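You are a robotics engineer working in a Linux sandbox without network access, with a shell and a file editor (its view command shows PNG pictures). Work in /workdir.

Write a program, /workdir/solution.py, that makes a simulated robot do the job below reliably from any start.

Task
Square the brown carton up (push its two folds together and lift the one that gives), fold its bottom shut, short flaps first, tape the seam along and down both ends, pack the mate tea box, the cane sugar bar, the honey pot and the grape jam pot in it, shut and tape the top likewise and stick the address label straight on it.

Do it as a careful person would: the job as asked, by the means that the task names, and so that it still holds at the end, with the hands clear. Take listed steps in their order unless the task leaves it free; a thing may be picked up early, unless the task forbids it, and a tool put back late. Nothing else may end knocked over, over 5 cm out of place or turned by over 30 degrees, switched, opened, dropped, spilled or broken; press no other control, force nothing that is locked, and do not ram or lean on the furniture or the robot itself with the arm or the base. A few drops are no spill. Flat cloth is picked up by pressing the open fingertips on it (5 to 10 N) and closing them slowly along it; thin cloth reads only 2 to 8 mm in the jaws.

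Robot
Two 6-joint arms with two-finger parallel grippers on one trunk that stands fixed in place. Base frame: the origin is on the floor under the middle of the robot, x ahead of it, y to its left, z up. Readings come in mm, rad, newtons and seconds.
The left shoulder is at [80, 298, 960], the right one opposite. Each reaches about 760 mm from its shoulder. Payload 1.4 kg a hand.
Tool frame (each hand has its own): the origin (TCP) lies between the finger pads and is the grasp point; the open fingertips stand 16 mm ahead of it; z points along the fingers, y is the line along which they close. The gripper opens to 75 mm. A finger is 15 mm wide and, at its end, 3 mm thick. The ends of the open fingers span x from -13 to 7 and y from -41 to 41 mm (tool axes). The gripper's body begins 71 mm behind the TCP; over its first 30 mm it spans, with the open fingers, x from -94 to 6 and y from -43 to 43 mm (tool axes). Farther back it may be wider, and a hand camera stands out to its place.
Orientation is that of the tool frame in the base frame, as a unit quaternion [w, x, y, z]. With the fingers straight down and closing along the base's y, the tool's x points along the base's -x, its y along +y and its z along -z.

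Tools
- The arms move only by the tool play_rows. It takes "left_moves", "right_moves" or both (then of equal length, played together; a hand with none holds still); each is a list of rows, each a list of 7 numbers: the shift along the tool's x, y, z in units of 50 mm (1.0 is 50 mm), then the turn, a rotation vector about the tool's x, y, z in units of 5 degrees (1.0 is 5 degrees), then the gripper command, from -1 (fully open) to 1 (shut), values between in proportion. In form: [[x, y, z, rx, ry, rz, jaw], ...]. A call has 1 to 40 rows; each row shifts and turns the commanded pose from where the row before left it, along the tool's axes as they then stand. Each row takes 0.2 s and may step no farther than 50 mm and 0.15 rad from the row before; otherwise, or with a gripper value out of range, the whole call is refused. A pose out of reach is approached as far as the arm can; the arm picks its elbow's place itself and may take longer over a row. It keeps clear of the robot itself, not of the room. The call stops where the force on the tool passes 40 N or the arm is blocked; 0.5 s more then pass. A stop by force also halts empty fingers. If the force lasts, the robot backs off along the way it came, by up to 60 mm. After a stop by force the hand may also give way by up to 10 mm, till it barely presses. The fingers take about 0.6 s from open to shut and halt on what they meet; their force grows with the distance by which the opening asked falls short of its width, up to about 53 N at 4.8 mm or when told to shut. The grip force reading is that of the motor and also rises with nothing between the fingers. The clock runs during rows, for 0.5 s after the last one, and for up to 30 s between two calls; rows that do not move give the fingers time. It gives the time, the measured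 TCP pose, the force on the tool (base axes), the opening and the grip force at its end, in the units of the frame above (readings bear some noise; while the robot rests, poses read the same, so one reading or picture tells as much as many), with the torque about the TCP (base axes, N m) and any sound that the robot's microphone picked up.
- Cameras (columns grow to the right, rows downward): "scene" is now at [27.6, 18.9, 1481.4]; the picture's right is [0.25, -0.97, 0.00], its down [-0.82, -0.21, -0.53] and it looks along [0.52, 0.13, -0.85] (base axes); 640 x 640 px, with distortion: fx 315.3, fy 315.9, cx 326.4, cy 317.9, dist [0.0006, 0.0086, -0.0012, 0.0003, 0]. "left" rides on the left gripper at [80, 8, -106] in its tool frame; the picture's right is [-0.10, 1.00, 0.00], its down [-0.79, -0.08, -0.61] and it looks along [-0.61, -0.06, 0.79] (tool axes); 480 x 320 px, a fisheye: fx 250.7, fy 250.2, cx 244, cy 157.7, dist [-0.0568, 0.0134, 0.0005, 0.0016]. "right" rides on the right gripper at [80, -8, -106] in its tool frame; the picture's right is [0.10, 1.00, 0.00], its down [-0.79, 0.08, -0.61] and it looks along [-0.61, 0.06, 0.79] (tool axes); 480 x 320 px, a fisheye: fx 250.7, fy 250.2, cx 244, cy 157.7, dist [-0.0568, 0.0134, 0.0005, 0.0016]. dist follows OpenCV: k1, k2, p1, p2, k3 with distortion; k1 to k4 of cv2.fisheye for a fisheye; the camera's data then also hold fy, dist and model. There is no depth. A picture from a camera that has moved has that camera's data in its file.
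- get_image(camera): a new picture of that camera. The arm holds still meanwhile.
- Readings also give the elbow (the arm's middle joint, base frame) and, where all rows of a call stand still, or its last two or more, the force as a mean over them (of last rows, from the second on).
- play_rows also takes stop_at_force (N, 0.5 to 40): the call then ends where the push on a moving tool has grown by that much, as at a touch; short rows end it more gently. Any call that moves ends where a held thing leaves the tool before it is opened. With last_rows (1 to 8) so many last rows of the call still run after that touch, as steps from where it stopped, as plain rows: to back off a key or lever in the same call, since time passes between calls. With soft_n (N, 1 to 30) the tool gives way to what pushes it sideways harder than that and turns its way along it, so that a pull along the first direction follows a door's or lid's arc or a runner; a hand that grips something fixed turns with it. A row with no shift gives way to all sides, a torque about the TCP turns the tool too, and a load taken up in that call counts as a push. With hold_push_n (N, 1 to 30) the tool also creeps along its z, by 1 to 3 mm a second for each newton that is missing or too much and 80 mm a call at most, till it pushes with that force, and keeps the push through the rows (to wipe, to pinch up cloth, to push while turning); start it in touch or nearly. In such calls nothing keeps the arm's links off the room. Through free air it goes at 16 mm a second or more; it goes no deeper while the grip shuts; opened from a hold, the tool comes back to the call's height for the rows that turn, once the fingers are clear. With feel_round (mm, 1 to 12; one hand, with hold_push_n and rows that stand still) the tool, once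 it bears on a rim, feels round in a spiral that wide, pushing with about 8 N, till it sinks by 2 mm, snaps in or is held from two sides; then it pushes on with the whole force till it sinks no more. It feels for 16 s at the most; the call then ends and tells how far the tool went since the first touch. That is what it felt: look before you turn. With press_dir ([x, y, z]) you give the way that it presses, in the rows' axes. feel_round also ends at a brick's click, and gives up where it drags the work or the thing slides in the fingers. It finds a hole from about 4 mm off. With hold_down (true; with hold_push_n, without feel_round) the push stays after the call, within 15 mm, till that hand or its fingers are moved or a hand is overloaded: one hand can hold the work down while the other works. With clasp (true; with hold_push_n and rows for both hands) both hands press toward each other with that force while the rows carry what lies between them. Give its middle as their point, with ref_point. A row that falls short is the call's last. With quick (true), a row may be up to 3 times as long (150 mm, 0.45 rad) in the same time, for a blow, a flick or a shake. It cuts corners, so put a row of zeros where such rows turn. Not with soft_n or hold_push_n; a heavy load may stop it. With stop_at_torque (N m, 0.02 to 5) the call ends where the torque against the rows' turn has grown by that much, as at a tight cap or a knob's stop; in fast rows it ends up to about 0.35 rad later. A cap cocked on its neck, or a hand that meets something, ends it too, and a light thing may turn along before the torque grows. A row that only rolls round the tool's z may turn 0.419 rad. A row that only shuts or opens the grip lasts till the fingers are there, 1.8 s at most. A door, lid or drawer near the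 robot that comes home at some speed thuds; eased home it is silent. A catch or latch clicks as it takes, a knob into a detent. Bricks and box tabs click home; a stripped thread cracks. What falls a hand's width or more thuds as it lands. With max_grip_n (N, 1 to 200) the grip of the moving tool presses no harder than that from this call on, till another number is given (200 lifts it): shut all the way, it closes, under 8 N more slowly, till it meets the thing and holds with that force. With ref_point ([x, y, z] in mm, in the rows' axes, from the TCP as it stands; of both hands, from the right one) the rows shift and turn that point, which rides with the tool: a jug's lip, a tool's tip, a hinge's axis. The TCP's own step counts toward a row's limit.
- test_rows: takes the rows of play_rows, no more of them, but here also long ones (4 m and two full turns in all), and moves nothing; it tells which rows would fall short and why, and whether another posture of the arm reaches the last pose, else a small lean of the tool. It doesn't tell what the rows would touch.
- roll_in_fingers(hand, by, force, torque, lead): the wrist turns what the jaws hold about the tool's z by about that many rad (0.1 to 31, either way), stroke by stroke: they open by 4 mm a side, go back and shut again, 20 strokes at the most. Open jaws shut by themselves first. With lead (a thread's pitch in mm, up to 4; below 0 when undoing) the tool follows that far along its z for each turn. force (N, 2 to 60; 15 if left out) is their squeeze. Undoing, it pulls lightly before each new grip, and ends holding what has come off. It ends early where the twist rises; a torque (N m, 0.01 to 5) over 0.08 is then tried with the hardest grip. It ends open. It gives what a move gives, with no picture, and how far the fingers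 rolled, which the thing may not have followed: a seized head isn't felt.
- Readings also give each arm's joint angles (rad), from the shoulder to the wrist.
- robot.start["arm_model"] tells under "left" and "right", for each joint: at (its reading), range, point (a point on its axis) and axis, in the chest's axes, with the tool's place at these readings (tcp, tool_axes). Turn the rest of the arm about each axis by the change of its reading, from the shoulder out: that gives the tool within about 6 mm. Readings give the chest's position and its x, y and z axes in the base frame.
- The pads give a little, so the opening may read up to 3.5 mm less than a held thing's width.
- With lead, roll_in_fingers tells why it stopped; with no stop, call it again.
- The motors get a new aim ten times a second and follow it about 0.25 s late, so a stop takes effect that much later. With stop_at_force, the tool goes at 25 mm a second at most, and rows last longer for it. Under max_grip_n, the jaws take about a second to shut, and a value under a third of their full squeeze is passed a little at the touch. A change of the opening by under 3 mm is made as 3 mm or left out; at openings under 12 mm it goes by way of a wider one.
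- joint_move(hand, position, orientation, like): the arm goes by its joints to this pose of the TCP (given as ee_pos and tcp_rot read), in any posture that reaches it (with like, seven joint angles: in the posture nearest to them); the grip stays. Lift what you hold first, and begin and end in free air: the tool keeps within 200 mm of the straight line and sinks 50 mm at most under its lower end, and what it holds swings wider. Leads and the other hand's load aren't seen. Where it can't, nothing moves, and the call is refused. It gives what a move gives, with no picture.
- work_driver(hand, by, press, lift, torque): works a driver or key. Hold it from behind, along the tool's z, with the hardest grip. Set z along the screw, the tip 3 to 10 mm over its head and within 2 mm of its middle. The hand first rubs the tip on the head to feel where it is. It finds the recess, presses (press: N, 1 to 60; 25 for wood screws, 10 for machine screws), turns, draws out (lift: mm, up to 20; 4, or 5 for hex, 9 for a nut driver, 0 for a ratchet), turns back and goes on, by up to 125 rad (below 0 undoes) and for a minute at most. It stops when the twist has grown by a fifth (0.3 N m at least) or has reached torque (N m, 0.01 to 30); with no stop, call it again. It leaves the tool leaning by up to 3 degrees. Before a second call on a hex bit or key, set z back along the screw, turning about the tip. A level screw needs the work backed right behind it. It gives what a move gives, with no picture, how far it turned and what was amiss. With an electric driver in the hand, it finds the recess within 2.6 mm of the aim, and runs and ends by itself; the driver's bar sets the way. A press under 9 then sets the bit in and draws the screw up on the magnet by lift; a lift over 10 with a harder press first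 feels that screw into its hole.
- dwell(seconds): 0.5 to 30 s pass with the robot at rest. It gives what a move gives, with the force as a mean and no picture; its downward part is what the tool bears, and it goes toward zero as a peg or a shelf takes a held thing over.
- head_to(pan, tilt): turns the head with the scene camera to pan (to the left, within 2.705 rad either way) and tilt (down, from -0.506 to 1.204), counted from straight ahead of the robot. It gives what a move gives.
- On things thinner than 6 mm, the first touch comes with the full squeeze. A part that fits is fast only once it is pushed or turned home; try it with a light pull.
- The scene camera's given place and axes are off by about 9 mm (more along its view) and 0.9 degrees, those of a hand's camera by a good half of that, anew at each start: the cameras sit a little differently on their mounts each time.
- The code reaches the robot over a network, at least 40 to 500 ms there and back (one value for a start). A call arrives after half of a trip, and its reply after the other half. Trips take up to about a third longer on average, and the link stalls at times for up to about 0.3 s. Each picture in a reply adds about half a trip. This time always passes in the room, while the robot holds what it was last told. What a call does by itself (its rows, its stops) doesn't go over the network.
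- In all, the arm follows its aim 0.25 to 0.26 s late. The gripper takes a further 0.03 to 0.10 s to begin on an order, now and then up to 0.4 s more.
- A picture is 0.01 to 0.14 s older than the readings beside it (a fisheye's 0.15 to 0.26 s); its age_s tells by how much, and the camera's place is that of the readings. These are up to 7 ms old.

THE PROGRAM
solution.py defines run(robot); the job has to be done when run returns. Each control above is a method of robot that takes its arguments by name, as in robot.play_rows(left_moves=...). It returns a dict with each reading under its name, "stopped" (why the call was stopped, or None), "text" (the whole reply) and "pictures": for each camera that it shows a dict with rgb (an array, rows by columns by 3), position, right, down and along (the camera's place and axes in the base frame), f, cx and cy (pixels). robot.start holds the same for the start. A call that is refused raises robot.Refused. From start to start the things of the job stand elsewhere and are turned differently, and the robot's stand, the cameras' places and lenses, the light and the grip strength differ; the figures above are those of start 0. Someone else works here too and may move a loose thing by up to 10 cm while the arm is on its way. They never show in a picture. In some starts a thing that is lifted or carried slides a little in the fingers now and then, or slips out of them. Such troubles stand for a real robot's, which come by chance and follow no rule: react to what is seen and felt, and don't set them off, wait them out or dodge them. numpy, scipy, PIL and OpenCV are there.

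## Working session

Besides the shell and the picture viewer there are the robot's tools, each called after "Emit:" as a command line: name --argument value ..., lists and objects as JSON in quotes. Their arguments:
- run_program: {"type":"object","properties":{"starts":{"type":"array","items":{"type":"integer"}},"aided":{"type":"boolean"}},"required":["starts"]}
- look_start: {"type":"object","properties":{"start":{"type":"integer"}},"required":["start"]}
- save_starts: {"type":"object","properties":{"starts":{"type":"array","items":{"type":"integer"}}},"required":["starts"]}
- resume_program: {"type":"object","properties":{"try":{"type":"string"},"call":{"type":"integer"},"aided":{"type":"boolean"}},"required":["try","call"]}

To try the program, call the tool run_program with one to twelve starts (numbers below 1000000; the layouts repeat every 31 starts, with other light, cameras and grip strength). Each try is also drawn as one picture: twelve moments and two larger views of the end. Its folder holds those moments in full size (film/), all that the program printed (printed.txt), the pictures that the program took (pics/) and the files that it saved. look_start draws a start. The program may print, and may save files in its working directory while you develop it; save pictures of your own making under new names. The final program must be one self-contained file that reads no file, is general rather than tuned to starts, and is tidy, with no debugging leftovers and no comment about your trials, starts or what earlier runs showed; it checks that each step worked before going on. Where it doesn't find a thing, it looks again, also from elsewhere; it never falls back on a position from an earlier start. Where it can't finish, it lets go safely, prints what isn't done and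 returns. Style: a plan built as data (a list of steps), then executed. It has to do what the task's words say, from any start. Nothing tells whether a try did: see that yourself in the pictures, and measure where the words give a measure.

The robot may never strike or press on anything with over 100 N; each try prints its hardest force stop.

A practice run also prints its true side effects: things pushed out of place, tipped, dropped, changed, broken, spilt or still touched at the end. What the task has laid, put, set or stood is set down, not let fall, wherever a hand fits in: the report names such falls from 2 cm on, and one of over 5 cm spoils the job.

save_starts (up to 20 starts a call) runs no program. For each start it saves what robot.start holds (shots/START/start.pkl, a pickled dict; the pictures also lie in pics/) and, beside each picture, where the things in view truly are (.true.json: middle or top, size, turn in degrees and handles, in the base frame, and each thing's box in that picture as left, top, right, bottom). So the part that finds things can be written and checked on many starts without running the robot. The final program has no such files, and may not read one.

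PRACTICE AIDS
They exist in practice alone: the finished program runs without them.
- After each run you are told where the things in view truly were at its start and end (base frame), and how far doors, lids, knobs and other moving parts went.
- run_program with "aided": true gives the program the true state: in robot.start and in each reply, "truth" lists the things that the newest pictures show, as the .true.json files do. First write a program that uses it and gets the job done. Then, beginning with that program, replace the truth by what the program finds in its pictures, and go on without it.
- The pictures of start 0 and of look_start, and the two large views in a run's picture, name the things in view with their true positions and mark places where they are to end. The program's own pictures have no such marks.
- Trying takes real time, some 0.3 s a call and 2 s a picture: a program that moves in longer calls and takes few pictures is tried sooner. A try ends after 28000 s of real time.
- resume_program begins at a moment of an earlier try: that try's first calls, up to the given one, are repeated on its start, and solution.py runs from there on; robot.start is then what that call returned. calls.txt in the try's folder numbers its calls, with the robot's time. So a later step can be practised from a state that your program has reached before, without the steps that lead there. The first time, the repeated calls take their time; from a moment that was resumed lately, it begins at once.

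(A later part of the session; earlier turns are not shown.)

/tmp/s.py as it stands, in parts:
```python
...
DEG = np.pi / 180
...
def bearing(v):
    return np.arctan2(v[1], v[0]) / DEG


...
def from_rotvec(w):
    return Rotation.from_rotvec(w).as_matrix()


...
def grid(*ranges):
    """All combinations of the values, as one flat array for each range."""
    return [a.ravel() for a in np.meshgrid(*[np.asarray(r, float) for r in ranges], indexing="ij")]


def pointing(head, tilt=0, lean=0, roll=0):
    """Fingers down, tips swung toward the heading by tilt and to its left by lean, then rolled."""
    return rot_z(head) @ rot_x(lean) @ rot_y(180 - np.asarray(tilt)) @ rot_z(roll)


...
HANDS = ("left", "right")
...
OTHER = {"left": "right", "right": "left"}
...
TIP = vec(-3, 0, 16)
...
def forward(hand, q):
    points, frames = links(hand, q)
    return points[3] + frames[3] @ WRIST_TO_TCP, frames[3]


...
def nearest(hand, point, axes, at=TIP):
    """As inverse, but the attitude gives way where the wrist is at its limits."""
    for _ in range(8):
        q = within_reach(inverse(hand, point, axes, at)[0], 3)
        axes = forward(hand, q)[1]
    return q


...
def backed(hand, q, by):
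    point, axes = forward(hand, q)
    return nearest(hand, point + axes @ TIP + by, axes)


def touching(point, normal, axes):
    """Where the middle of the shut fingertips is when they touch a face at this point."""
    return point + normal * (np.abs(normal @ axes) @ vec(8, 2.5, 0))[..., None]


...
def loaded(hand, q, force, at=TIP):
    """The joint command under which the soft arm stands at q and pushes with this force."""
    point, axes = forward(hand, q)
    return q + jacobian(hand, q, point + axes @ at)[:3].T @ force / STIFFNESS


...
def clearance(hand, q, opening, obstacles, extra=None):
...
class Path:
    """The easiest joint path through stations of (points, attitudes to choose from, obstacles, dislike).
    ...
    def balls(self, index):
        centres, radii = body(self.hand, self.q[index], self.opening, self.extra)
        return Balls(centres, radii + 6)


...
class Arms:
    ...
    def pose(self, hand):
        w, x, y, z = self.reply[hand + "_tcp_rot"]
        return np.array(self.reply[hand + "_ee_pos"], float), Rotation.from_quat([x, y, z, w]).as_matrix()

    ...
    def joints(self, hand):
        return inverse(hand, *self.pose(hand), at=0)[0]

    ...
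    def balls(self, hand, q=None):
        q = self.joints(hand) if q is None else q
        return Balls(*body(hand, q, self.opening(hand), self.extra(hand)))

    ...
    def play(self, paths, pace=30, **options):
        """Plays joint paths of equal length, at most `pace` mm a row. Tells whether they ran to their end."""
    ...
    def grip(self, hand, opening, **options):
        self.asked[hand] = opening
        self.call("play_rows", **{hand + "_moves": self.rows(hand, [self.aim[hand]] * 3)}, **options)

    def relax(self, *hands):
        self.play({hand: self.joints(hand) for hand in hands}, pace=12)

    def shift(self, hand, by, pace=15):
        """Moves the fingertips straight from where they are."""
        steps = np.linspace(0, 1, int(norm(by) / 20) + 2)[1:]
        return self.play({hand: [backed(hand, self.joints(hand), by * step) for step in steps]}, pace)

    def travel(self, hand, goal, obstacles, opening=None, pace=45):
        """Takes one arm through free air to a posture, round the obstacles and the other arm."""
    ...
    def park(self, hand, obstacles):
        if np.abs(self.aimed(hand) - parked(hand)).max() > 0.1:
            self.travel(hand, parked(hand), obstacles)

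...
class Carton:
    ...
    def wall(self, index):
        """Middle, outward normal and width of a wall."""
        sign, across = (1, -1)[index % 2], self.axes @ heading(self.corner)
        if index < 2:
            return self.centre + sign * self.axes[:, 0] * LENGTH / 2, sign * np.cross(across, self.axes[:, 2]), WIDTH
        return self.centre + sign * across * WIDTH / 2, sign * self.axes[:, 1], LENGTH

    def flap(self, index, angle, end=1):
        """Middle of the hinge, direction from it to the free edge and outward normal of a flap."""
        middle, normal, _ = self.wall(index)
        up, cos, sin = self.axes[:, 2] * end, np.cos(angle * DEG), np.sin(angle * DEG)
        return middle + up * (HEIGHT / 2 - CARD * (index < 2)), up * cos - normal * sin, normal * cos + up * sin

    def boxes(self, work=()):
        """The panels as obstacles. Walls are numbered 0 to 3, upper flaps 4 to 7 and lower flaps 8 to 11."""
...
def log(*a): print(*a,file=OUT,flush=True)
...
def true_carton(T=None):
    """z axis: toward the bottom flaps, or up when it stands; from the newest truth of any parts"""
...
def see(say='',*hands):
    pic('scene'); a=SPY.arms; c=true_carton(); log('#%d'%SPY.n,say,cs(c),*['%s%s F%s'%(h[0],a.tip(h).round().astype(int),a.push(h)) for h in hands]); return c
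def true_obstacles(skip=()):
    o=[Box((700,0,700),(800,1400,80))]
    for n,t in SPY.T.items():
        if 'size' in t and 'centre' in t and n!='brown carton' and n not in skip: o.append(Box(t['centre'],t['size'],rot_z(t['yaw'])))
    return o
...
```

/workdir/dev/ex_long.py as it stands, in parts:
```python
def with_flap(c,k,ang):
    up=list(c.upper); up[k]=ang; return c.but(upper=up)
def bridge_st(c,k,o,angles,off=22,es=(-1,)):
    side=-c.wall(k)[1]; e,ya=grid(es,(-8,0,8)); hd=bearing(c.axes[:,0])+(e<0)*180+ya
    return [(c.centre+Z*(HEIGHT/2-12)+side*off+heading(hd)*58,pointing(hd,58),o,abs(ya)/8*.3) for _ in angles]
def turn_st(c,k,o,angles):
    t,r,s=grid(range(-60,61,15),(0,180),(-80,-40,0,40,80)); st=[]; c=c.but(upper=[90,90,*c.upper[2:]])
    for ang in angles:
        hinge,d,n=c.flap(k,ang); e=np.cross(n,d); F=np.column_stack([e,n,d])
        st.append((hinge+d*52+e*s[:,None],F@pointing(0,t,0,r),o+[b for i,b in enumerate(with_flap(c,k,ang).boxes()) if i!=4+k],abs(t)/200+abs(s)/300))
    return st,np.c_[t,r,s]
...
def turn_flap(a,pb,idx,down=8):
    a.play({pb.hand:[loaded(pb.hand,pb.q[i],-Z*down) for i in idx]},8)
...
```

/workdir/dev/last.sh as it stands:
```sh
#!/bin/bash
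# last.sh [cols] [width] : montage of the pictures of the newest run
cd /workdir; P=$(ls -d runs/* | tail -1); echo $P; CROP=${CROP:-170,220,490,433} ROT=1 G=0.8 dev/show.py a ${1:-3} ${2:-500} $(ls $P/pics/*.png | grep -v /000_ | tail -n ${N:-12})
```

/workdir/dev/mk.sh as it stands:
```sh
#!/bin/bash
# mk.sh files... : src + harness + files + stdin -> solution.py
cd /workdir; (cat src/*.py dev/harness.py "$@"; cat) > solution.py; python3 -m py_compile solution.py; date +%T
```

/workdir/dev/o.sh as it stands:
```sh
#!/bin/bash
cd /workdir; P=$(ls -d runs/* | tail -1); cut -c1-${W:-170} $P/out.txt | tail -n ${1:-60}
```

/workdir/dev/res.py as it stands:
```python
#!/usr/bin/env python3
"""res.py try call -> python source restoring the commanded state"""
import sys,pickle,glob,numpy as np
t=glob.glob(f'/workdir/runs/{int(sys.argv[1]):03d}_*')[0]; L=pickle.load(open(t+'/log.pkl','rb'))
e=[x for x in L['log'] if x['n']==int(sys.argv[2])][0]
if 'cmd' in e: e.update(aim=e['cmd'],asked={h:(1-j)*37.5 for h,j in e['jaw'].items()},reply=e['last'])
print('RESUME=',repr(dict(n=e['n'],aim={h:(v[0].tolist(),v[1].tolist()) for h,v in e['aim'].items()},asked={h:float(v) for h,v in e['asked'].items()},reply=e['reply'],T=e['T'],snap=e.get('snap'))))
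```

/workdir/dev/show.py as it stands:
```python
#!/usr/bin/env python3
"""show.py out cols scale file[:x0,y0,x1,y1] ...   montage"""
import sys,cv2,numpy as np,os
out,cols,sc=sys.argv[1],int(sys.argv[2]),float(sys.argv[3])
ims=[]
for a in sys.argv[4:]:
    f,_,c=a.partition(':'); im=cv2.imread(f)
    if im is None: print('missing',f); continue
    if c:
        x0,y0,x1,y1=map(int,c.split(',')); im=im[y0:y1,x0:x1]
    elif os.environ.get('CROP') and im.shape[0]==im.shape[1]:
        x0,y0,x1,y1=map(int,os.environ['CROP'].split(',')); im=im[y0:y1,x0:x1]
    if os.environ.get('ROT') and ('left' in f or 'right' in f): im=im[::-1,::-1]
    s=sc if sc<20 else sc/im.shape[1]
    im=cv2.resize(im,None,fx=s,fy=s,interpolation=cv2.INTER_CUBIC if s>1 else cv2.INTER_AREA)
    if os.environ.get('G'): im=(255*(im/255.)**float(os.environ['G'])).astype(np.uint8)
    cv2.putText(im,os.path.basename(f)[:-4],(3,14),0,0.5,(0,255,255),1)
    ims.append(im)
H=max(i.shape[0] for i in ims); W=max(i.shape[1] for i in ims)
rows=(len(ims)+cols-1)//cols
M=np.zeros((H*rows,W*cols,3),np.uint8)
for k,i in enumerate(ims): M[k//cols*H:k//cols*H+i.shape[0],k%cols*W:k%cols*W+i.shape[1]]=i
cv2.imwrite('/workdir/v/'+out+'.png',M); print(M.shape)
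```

View /workdir/v/a.png

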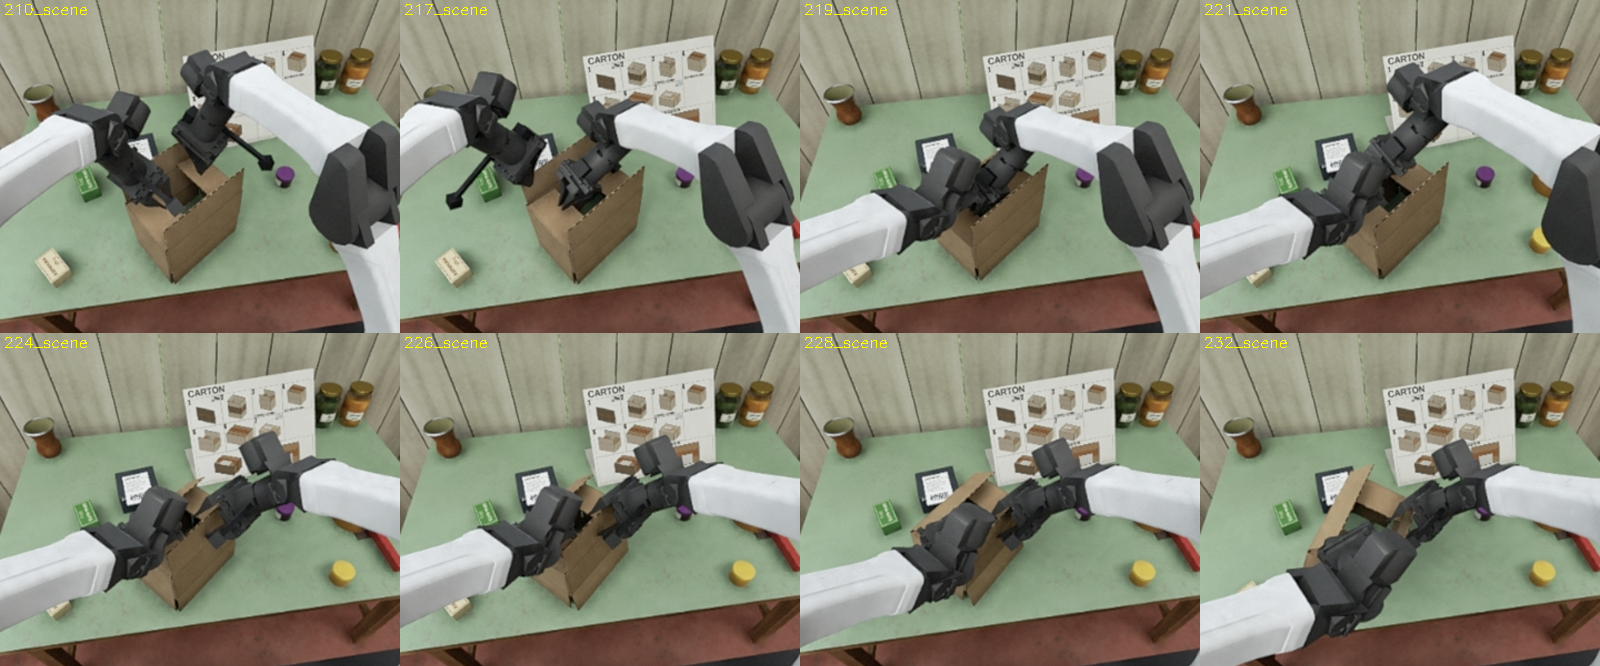

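```bash
cd /workdir; cat >> dev/ex_long.py <<'E'
def tip_path(a,h,c,k,angles,o,f=3,s=55,offs=(-60,-30,0,30,60)):
    inward=-c.wall(k)[1]; tl,ln,ro,of=grid((15,30,45,60),(-45,-30,-15,0,15,30,45),range(0,360,45),offs)
    A=pointing(bearing(inward),tl,ln,ro); e=np.cross(Z,inward)*of[:,None]; S=[]
    for ang,gap in angles:
        cc=with_flap(c,k,ang); hinge,d,n=cc.flap(k,ang)
        S.append((touching(e+hinge+d*s+n*(2+gap),n,A),A,o+[a.balls(OTHER[h])]+cc.boxes(work=[4+k]),(ln/30)**2*.2+((tl-45)/20)**2*.3+abs(of)/200))
    p=Path(h,S,0,rigid=True,roomy=10); log(h,k,'strain %.1f'%p.strain,np.c_[tl,ln,ro,of][p.picks[0]]); assert p.strain<20
    p.q=np.array([loaded(h,q,-c.flap(k,ang)[2]*f*(gap==0)) for q,(ang,gap) in zip(p.q,angles)]); return p
E
sed -i 's/t,r,s=grid(range(-60,61,15),(0,180),(-80,-40,0,40,80)); st=\[\]/t,r,s=grid((-70,-60,-50,50,60,70),(0,180),(-90,-80,80,90)); st=[]/' dev/ex_long.py
dev/mk.sh dev/_r.py dev/ex_fold.py dev/ex_long.py <<'E'
def main(a):
    o=true_obstacles(); c=true_carton(); k=2; A,B='right','left'; side=-c.wall(k)[1]; an=(0,15,30,42,50,60,70)
    pa=Path(A,bridge_st(c,k,o,[0],off=25),10); sweep=[with_flap(c,3,x).boxes()[7] for x in (0,20,40,60,80)]
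    st,ch=turn_st(c,k,o+[pa.balls(0)],an[:4]); st+=turn_st(c,k,o+sweep,an[4:5])[0]+turn_st(with_flap(c,3,90),k,o,an[5:])[0]
    pb=Path(B,st,20,rigid=True,roomy=14); log(pa.strain,pb.strain,ch[pb.picks[0]],[round(float(clearance(B,q,20,x[2]))) for q,x in zip(pb.q,st)])
    a.park(A,o+c.boxes())
    a.travel(B,backed(B,pb.q[0],Z*50),o+c.boxes(),40); a.play({B:pb.q[0]},15); a.grip(B,0)
    a.travel(A,backed(A,pa.q[0],Z*70-side*22),o+c.boxes(),10); a.play({A:[backed(A,pa.q[0],Z*30-side*22),backed(A,pa.q[0],-side*22),loaded(A,pa.q[0],-Z*2)]},10); see('bridge',*HANDS)
    turn_flap(a,pb,[0,1,2,3]); see('42',*HANDS)
    a.shift(A,Z*110); turn_flap(a,pb,[4]); c=see('out',B); c.upper[:3]=[90,90,50]
    p=tip_path(a,A,c,3,[(0,30),(0,8),(12,0),(25,0),(40,0),(55,0),(70,0),(85,0),(92,0)],o,3)
    a.travel(A,p.q[0],o+c.boxes(),0); a.play({A:p.q[1]},10)
    a.play({A:p.q[2:5],B:[loaded(B,pb.q[4],-Z*8+side*4)]*3},10); cc=see('40',*HANDS)
    if cc.upper[3]<20 and a.reply['time_s']>400: return
    a.play({A:p.q[5:],B:[loaded(B,pb.q[4],-Z*8+side*f) for f in (2,1,0,0)]},10); see('L2',*HANDS)
    turn_flap(a,pb,[5,6],4); see('70',*HANDS)
    a.relax(B); a.grip(B,24); a.shift(B,-a.pose(B)[1][:,2]*75); see('released',*HANDS)
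    a.relax(A); a.shift(A,Z*90)
    a.park('left',o+c.boxes()); a.park('right',o+c.boxes()); see()
E
dev/fake.py 5
```

```text
07:03:40
0.0 2.707655451557267 [ 60.   0. -90.] [46, 43, 35, 21, 1, 11, 2]
right 3 strain 0.2 [45.  0.  0.  0.]
```

Emit:
resume_program --try "042_start5" --call 161 --aided true

```text
start 5: the program ran to its end; ended at 526 s after 16 calls; force stops 0; side effects: farm carton back bottom is still touched; farm carton front bottom is still touched; picture: runs/046_start5/film.png
truly, at the start (base frame, mm): brown carton middle [423.0, -1.0, 742.0], turned -76.0 degrees; mate tea box middle [645.0, 262.0, 761.0], turned -159.0 degrees; brown carton inside top [380.0, -11.0, 818.0], turned -76.0 degrees; cane sugar bar middle [397.0, 318.0, 758.0], turned 39.0 degrees; honey pot middle [362.0, -393.0, 763.0], turned 47.0 degrees; grape jam pot middle [581.0, -316.0, 763.0], turned 133.0 degrees; address label middle [689.0, 104.0, 815.0], turned -81.0 degrees; red tape gun middle [504.0, -516.0, 769.0], turned 2.0 degrees; brown carton right bottom flap middle [385.0, -201.0, 744.0], turned to -0.0 degrees (shut 90.0, open 0.0); brown carton back bottom flap middle [373.0, -167.0, 751.0], turned to 0.0 degrees (shut 90.0, open 0.0); brown carton right wall middle [468.0, -180.0, 744.0], turned to 2.0 degrees (shut 90.0, open 0.0)
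truly, at the end (base frame, mm): brown carton middle [397.0, -57.0, 869.0], turned -51.0 degrees; mate tea box middle [645.0, 262.0, 761.0], turned -159.0 degrees; brown carton inside top [457.0, -9.0, 913.0], turned -51.0 degrees; cane sugar bar middle [397.0, 318.0, 758.0], turned 39.0 degrees; honey pot middle [362.0, -393.0, 763.0], turned 47.0 degrees; grape jam pot middle [581.0, -316.0, 763.0], turned 133.0 degrees; address label middle [689.0, 104.0, 815.0], turned -81.0 degrees; brown carton front bottom flap middle [400.0, -53.0, 958.0], turned to 6.7 degrees (shut 90.0, open 0.0); brown carton left bottom flap middle [411.0, 46.0, 917.0], turned to 85.1 degrees (shut 90.0, open 0.0); brown carton left wall middle [389.0, 76.0, 866.0], turned to 87.8 degrees (shut 90.0, open 0.0); brown carton back bottom flap middle [497.0, 18.0, 944.0], turned to 49.4 degrees (shut 90.0, open 0.0); brown carton right bottom flap middle [505.0, -67.0, 918.0], turned to 88.6 degrees (shut 90.0, open 0.0); brown carton back wall middle [520.0, 34.0, 868.0], turned to 92.2 degrees (shut 90.0, open 0.0); brown carton front top flap middle [397.0, -59.0, 780.0], turned to -0.4 degrees (shut 90.0, open 0.0); brown carton right wall middle [529.0, -99.0, 871.0], turned to 87.8 degrees (shut 90.0, open 0.0); brown carton left top flap middle [390.0, 74.0, 782.0], turned to -0.0 degrees (shut 90.0, open 0.0)
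truly, parts that move: brown carton right bottom flap turns from 90 (shut) to 0 (open) degrees: -0 at the start, -0 to 92.7 on the way, 88.6 at the end; brown carton back bottom flap turns from 90 (shut) to 0 (open) degrees: 0 at the start, -2.1 to 49.4 on the way, 49.4 at the end; brown carton right wall turns from 90 (shut) to 0 (open) degrees: 2 at the start, 2 to 87.8 on the way, 87.8 at the end; brown carton left bottom flap turns from 90 (shut) to 0 (open) degrees: 80.7 at the start, 80.5 to 97.8 on the way, 85.1 at the end; brown carton front bottom flap turns from 90 (shut) to 0 (open) degrees: 1 at the start, 0.4 to 6.8 on the way, 6.7 at the end; brown carton left wall turns from 90 (shut) to 0 (open) degrees: 87.5 at the start, 87.4 to 87.8 on the way, 87.8 at the end; brown carton back wall turns from 90 (shut) to 0 (open) degrees: 92.5 at the start, 92.2 to 92.6 on the way, 92.2 at the end; brown carton left top flap turns from 90 (shut) to 0 (open) degrees: -0 at the start, -0 to -0 on the way, -0 at the end
```

```bash
cd /workdir; dev/o.sh; N=8 CROP=150,170,510,470 dev/last.sh 4 400
```

```text
0.0 2.707655451557267 [ 60.   0. -90.] [46, 43, 35, 21, 1, 11, 2]
#168 bridge C[446 -17 866] yaw -54 up [ 0  0 57] corner 87 U[90 94 -2  1] L[0 0 1 1] l[461  99 971] F[-0.4 -0.   0.4] r[417  31 920] F[-2.6 -1.  -2. ]
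#170 42 C[448 -17 866] yaw -54 up [ 0  0 57] corner 88 U[93 98 38  1] L[ 0  0  1 -1] l[432  79 961] F[ 4.9 -1.4 -9.7] r[413  26 916] F[-2.   0.1 -1.4]
#173 out C[451 -16 866] yaw -54 up [ 0  0 57] corner 87 U[89 84 48  0] L[ 0  0  4 -1] l[428  76 954] F[ 1.4 -0.1 -8.1]
right 3 strain 0.2 [45.  0.  0.  0.]
#177 40 C[459 -12 869] yaw -51 up [-1  1 57] corner 88 U[89 85 49  7] L[0 0 4 0] l[429  78 953] F[-0.5 -4.  -9.4] r[393 -54 937] F[ 3.7  3.  -0.4]
runs/046_start5
(666, 1600, 3)
```

View /workdir/v/a.png

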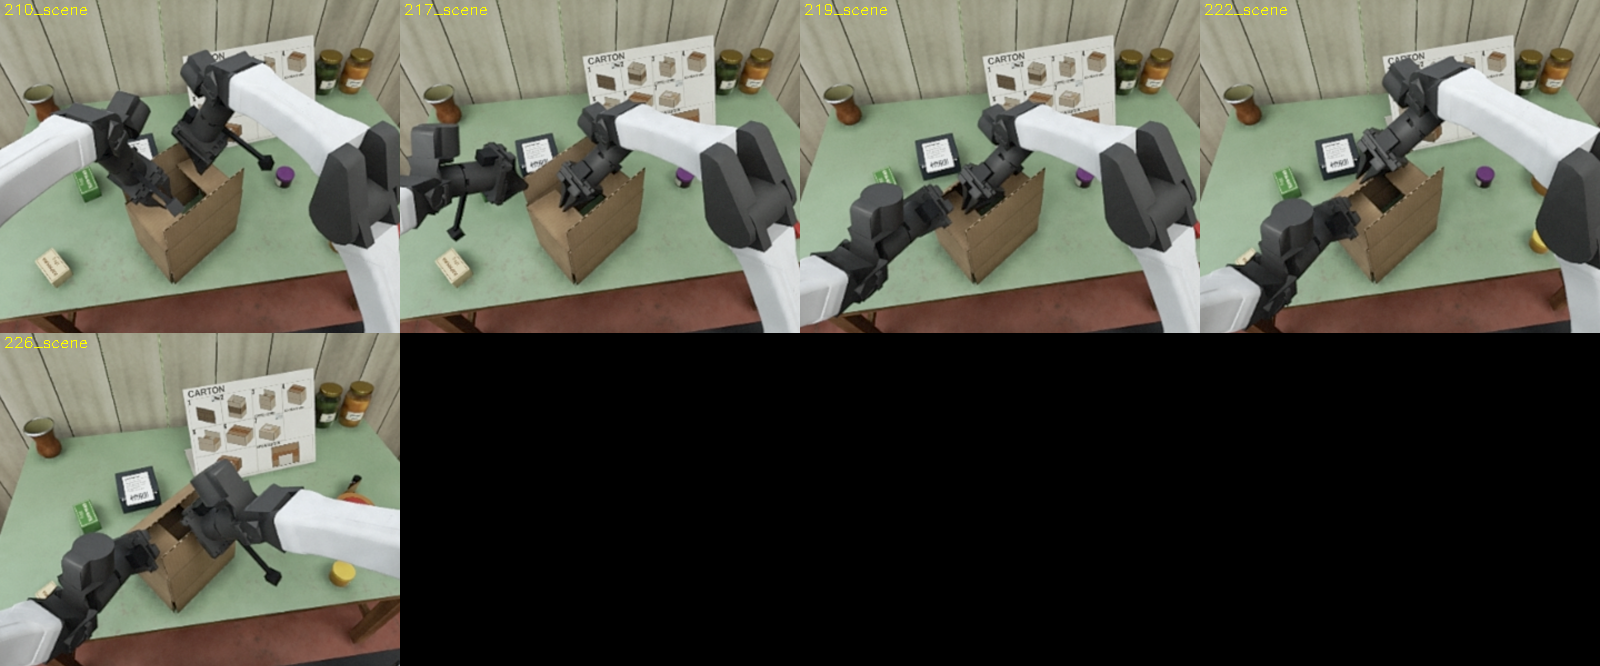

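```bash
cd /workdir
dev/res.py 46 173 > dev/_r.py; dev/mk.sh dev/_r.py dev/ex_fold.py dev/ex_long.py <<'E'
def main(a):
    o=true_obstacles(); c=true_carton(); k=2; A,B='right','left'; side=-c.wall(k)[1]; q=a.joints(B); c.upper[:3]=[90,90,50]
    an=[(0,30),(0,8),(3,0),(12,0),(25,0),(40,0),(55,0),(70,0),(85,0),(92,0)]; F=[0,0,4,7,6,4,4,4,4,6]
    p=tip_path(a,A,c,3,an,o,0,s=62); p.q=np.array([loaded(A,x,-c.flap(3,max(0,g-15*(g<80)))[2]*f) for x,(g,_),f in zip(p.q,an,F)])
    a.travel(A,p.q[0],o+c.boxes(),0); a.play({A:p.q[1]},10)
    hold=lambda i:loaded(B,q,-Z*8+side*F[i]*np.cos(an[i][0]*DEG)*.8)
    for I in ([2,3],[4],[5]): a.play({A:p.q[I],B:[hold(i) for i in I]},8); cc=see(an[I[-1]][0],*HANDS)
    if cc.upper[3]<20 and a.reply['time_s']>400: return
    I=[6,7,8,9]; a.play({A:p.q[I],B:[hold(i) for i in I]},10); c=see('L2',*HANDS)
    hinge,d,n=c.flap(k,50); pt,ax=forward(B,q); Q=[]
    for g in (10,22):
        R=from_rotvec(np.cross(d,-n)*g*DEG); Q.append(loaded(B,nearest(B,hinge+R@(pt+ax@TIP-hinge),R@ax),-Z*3))
    a.play({B:Q},8); see('70',*HANDS)
    a.relax(B); a.grip(B,24); a.shift(B,-a.pose(B)[1][:,2]*75); see('released',*HANDS)
    a.relax(A); a.shift(A,Z*90)
    a.park('left',o+c.boxes()); a.park('right',o+c.boxes()); see()
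E
dev/fake.py 5
```

```text
07:07:24
right 3 strain 0.0 [45.  0.  0.  0.]
```

Emit:
resume_program --try "046_start5" --call 173 --aided true

```text
start 5: the program ran to its end; ended at 563 s after 21 calls; force stops 0; side effects: none; picture: runs/047_start5/film.png
truly, at the start (base frame, mm): brown carton middle [423.0, -1.0, 742.0], turned -76.0 degrees; mate tea box middle [645.0, 262.0, 761.0], turned -159.0 degrees; brown carton inside top [380.0, -11.0, 818.0], turned -76.0 degrees; cane sugar bar middle [397.0, 318.0, 758.0], turned 39.0 degrees; honey pot middle [362.0, -393.0, 763.0], turned 47.0 degrees; grape jam pot middle [581.0, -316.0, 763.0], turned 133.0 degrees; address label middle [689.0, 104.0, 815.0], turned -81.0 degrees; red tape gun middle [504.0, -516.0, 769.0], turned 2.0 degrees; brown carton right bottom flap middle [385.0, -201.0, 744.0], turned to -0.0 degrees (shut 90.0, open 0.0); brown carton back bottom flap middle [373.0, -167.0, 751.0], turned to 0.0 degrees (shut 90.0, open 0.0); brown carton right wall middle [468.0, -180.0, 744.0], turned to 2.0 degrees (shut 90.0, open 0.0)
truly, at the end (base frame, mm): brown carton middle [390.0, -62.0, 866.0], turned -54.0 degrees; mate tea box middle [645.0, 262.0, 761.0], turned -159.0 degrees; brown carton inside top [452.0, -16.0, 911.0], turned -54.0 degrees; cane sugar bar middle [397.0, 318.0, 758.0], turned 39.0 degrees; honey pot middle [362.0, -393.0, 763.0], turned 47.0 degrees; grape jam pot middle [581.0, -316.0, 763.0], turned 133.0 degrees; address label middle [689.0, 104.0, 815.0], turned -81.0 degrees; red tape gun middle [504.0, -516.0, 769.0], turned 2.0 degrees; brown carton left wall middle [386.0, 72.0, 866.0], turned to 88.8 degrees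 (shut 90.0, open 0.0); brown carton left bottom flap middle [408.0, 41.0, 915.0], turned to 88.0 degrees (shut 90.0, open 0.0); brown carton front bottom flap middle [414.0, -44.0, 940.0], turned to 52.6 degrees (shut 90.0, open 0.0)
truly, parts that move: brown carton right bottom flap turns from 90 (shut) to 0 (open) degrees: -0 at the start, -0 to 92.7 on the way, 87 at the end; brown carton back bottom flap turns from 90 (shut) to 0 (open) degrees: 0 at the start, -2.1 to 69.6 on the way, 37.6 at the end; brown carton right wall turns from 90 (shut) to 0 (open) degrees: 2 at the start, 2 to 90 on the way, 88.8 at the end; brown carton left bottom flap turns from 90 (shut) to 0 (open) degrees: 80.7 at the start, 80.5 to 97.8 on the way, 88 at the end; brown carton front bottom flap turns from 90 (shut) to 0 (open) degrees: 1 at the start, 0.4 to 90.3 on the way, 52.6 at the end; brown carton left wall turns from 90 (shut) to 0 (open) degrees: 87.5 at the start, 87.4 to 90 on the way, 88.8 at the end; brown carton back wall turns from 90 (shut) to 0 (open) degrees: 92.5 at the start, 90 to 92.6 on the way, 91.2 at the end; brown carton left top flap turns from 90 (shut) to 0 (open) degrees: -0 at the start, -0 to -0 on the way, -0 at the end
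```

```bash
cd /workdir; dev/o.sh
```

```text
right 3 strain 0.0 [45.  0.  0.  0.]
#177 12 C[453 -16 868] yaw -53 up [ 0  1 57] corner 88 U[88 85 49 12] L[ 0  0  3 -1] l[427  74 953] F[-2.8 -3.7 -8.7] r[405 -47 992] F[3.6 2.8 0. ]
#179 25 C[456 -15 868] yaw -53 up [ 0  1 57] corner 88 U[88 86 49 20] L[ 0  0  4 -1] l[428  76 953] F[-2.6 -3.2 -8.5] r[415 -40 989] F[ 3.7  3.2 -2.2]
#181 40 C[456 -15 867] yaw -53 up [ 0  1 57] corner 89 U[88 86 49 31] L[ 0  0  6 -1] l[428  76 953] F[-1.6 -2.  -8.2] r[426 -34 981] F[ 3.2  2.9 -4.1]
#183 L2 C[453 -18 866] yaw -54 up [ 0  0 57] corner 90 U[89 89 49 81] L[0 0 6 1] l[428  76 954] F[-0.3  0.3 -7.6] r[446 -20 929] F[-2.  -0.7 -5.6]
#185 70 C[451 -23 866] yaw -55 up [ 0  0 57] corner 89 U[90 90 70 87] L[0 0 6 3] l[419  65 939] F[-1.4  1.3 -2.3] r[442 -23 922] F[-1.8 -0.6 -4.7]
#189 released C[444 -24 866] yaw -53 up [ 0  0 57] corner 89 U[90 90 38 90] L[0 0 6 3] l[356  98 956] F[-4.1  1.6  0.7] r[438 -26 919] F[-1.  -0.  -4.9]
#194  C[453 -18 867] yaw -53 up [ 0  0 57] corner 89 U[87 88 38 53] L[0 0 6 1]
```

```bash
cd /workdir; grep -l -i "gun" runs/*/solution.py | tr '\n' ' '; for r in runs/00[3-9]* runs/01[0-9]*; do echo $r $(ls $r/pics | grep png | wc -l); done | tr '\n' ';'
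```

```text
runs/009_start5/solution.py runs/012_start17/solution.py runs/013_start17/solution.py runs/014_start17/solution.py runs/015_start17/solution.py runs/016_start5/solution.py runs/017_start5/solution.py runs/018_start5/solution.py runs/019_start5/solution.py runs/020_start5/solution.py runs/021_start5/solution.py runs/022_start5/solution.py runs/023_start5/solution.py runs/024_start5/solution.py runs/025_start5/solution.py runs/026_start5/solution.py runs/027_start5/solution.py runs/028_start5/solution.py runs/029_start5/solution.py runs/030_start5/solution.py runs/031_start5/solution.py runs/032_start5/solution.py runs/033_start5/solution.py runs/034_start5/solution.py runs/035_start5/solution.py runs/036_start5/solution.py runs/037_start5/solution.py runs/038_start5/solution.py runs/041_start5/solution.py runs/042_start5/solution.py runs/043_start5/solution.py runs/044_start5/solution.py runs/045_start5/solution.py runs/046_start5/solution.py runs/047_start5/solution.py runs/003_start17 3;runs/004_start17 12;runs/005_start17 8;runs/006_start5 12;runs/007_start5 10;runs/008_start5 9;runs/009_start5 7;runs/010_start5 7;runs/011_start5 7;runs/012_start17 11;runs/013_start17 6;runs/014_start17 7;runs/015_start17 6;runs/016_start5 7;runs/017_start5 9;runs/018_start5 6;runs/019_start5 6;
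```

```bash
cd /workdir; ls runs/004_start17/pics/*.png runs/01[2-5]*/pics/*.png | sed 's/runs.//; s/_start17.pics//' | tr '\n' ' '; ROT=1 G=0.8 dev/show.py a 4 480 $(ls runs/004_start17/pics/*.png | grep -v /000_| head -8)
```

```text
004/000_left.png 004/000_right.png 004/000_scene.png 004/007_right.png 004/009_right.png 004/011_right.png 004/012_scene.png 004/014_right.png 004/018_right.png 004/019_scene.png 004/021_left.png 004/023_left.png 012/000_left.png 012/000_right.png 012/000_scene.png 012/002_right.png 012/005_right.png 012/009_right.png 012/013_scene.png 012/014_right.png 012/016_left.png 012/019_left.png 012/023_scene.png 013/025_scene.png 013/029_left.png 013/033_left.png 013/036_left.png 013/040_left.png 013/043_left.png 014/018_scene.png 014/020_left.png 014/025_scene.png 014/026_left.png 014/028_left.png 014/031_left.png 014/032_scene.png 015/046_left.png 015/047_scene.png 015/055_left.png 015/056_scene.png 015/064_left.png 015/065_scene.png (960, 1920, 3)
```

View /workdir/v/a.png

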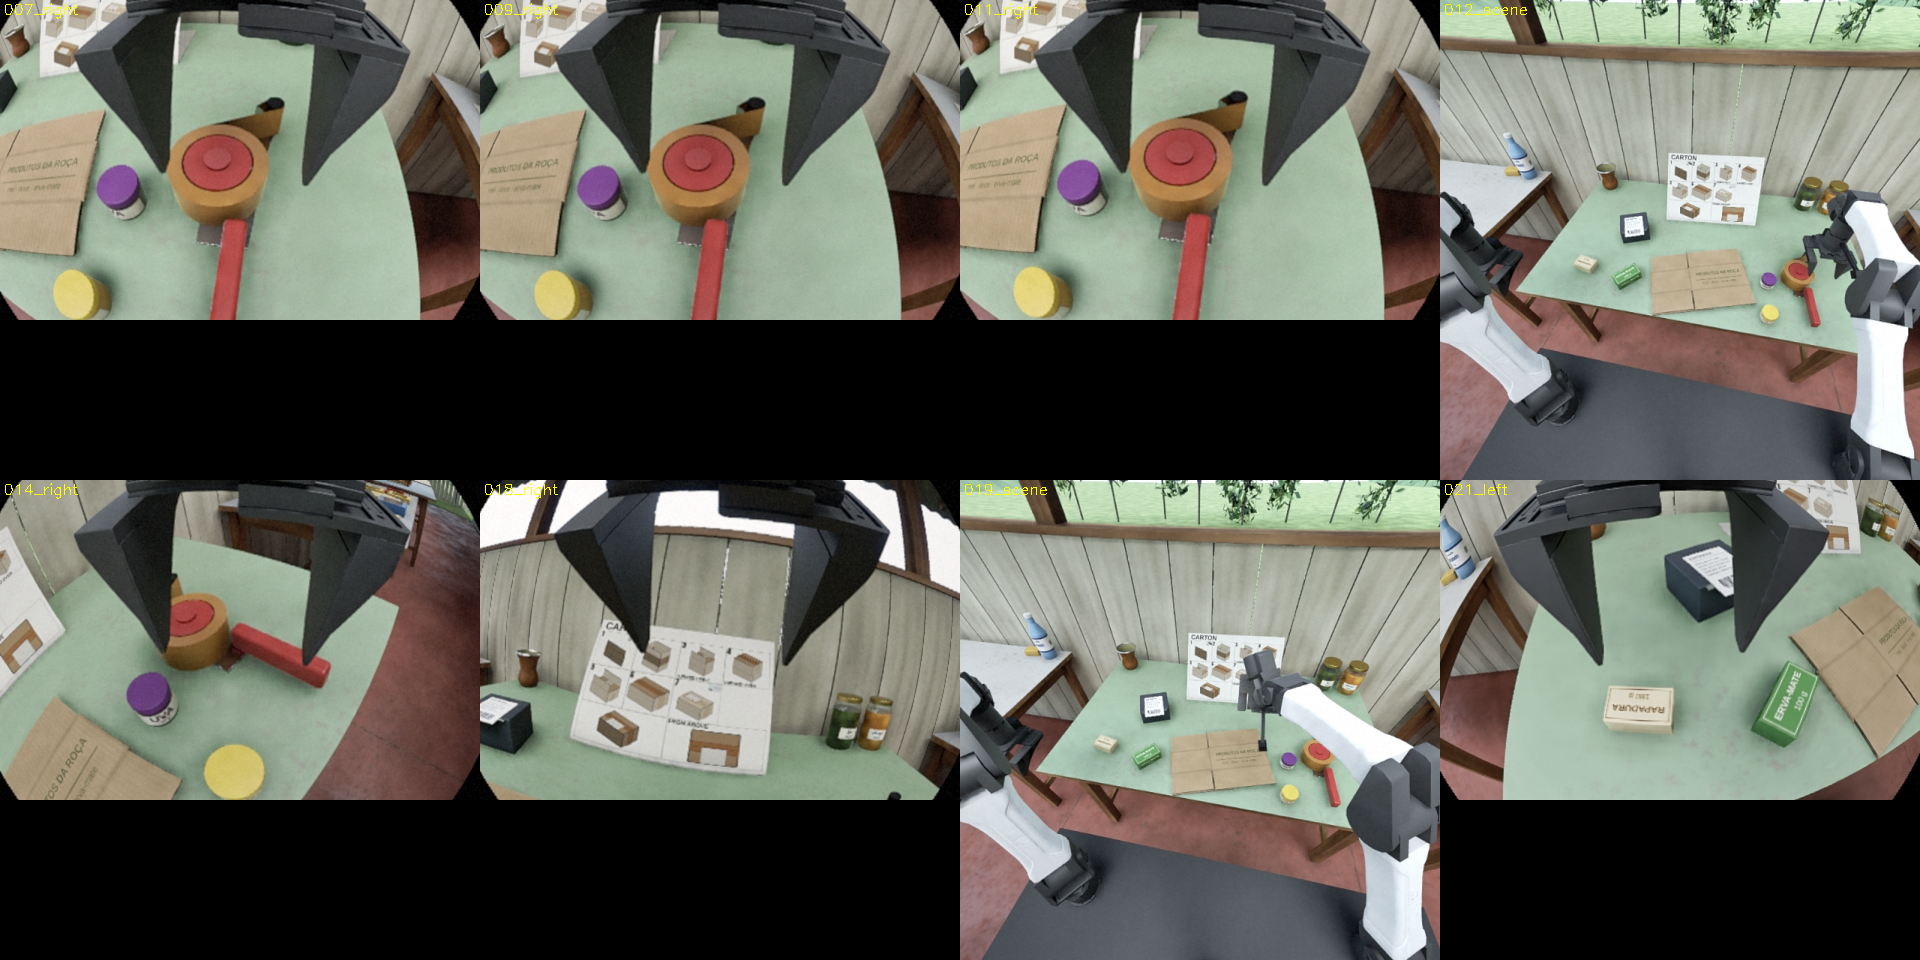

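```bash
cd /workdir; ROT=1 G=0.7 dev/show.py a 3 600 runs/012_start17/pics/{016,019}_left.png runs/013_start17/pics/{029,036}_left.png runs/014_start17/pics/{026,031}_left.png runs/015_start17/pics/{046,055,064}_left.png; tail -22 runs/015_start17/solution.py | cut -c1-200
```

```text
(1200, 1800, 3)
    def push(s,b):
        h=s.h; q=joints(h,b.last); tau=KP*(ik(h,*b.cmd[h])[0]-q); J=jac(h,q); p,R=b.pose(h); c,G=s.now(b)
        Jat=lambda x:(J[:3]+np.cross(J[3:].T,x-p).T)/1000
        tau=tau-Jat(c+G@s.com).T@(Z*s.w)
        return np.linalg.lstsq(Jat(c).T/FR[:,None],tau/FR,rcond=None)[0]
    def rep(s,b,say=''):
        c,G=s.now(b); print(f'#{b.n} {say} roller',c.round(),'al %.0f head %.0f lean %.0f'%(-np.arcsin(G[2,0])/D,np.arctan2(G[0,2],-G[1,2])/D,np.arcsin(G[2,2])/D),'push',s.push(b),'w',b.last[s.h+'_gri
    def go(s,b,way,step=10,say=''):
        r=Bot.report; Bot.report=lambda *a:None
        b.play({s.h:b.dense(s.h,[s.cmd(*w) for w in way],step)}); Bot.report=r; s.rep(b,say)
RESUME= {'n': 24, 'cmd': {'left': ([436.66026770196993, 135.11798841712152, 725.0577901659026], [[-0.8207753797137146, 0.49648364357325453, 0.28254516049657125], [0.46311424954247876, 0.86788623272240
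def main(b):
    g=Gun('right',A(-201,25.5,-18),tool(2,30))
    v=hd(15); p0=A(585,-20,767)
    b.by('left',Z*60); R=tool(-50,30); b.jgo('left',tcp(A(500,120,780),R),R,jaw=1); b.go('left',tcp(A(500,120,748),R),R); b.go('left',*loaded('left',tcp(A(500,120,750),R),R,-Z*8),step=10)
    for al,f in ((45,12),(20,8),(70,10)):
        G=g.att(15,al)
        g.go(b,[(p0+Z*60,G),(p0+Z*5,G)],20)
        g.go(b,[(p0,G,-Z*f)],4); b.call('dwell',seconds=1)
        g.go(b,[(p0-v*70,G,-Z*f)],5)
        g.go(b,[(p0-v*70+Z*35,G)],5); b.pic('left'); b.pic('scene')
        p0=p0+hd(105)*0
```

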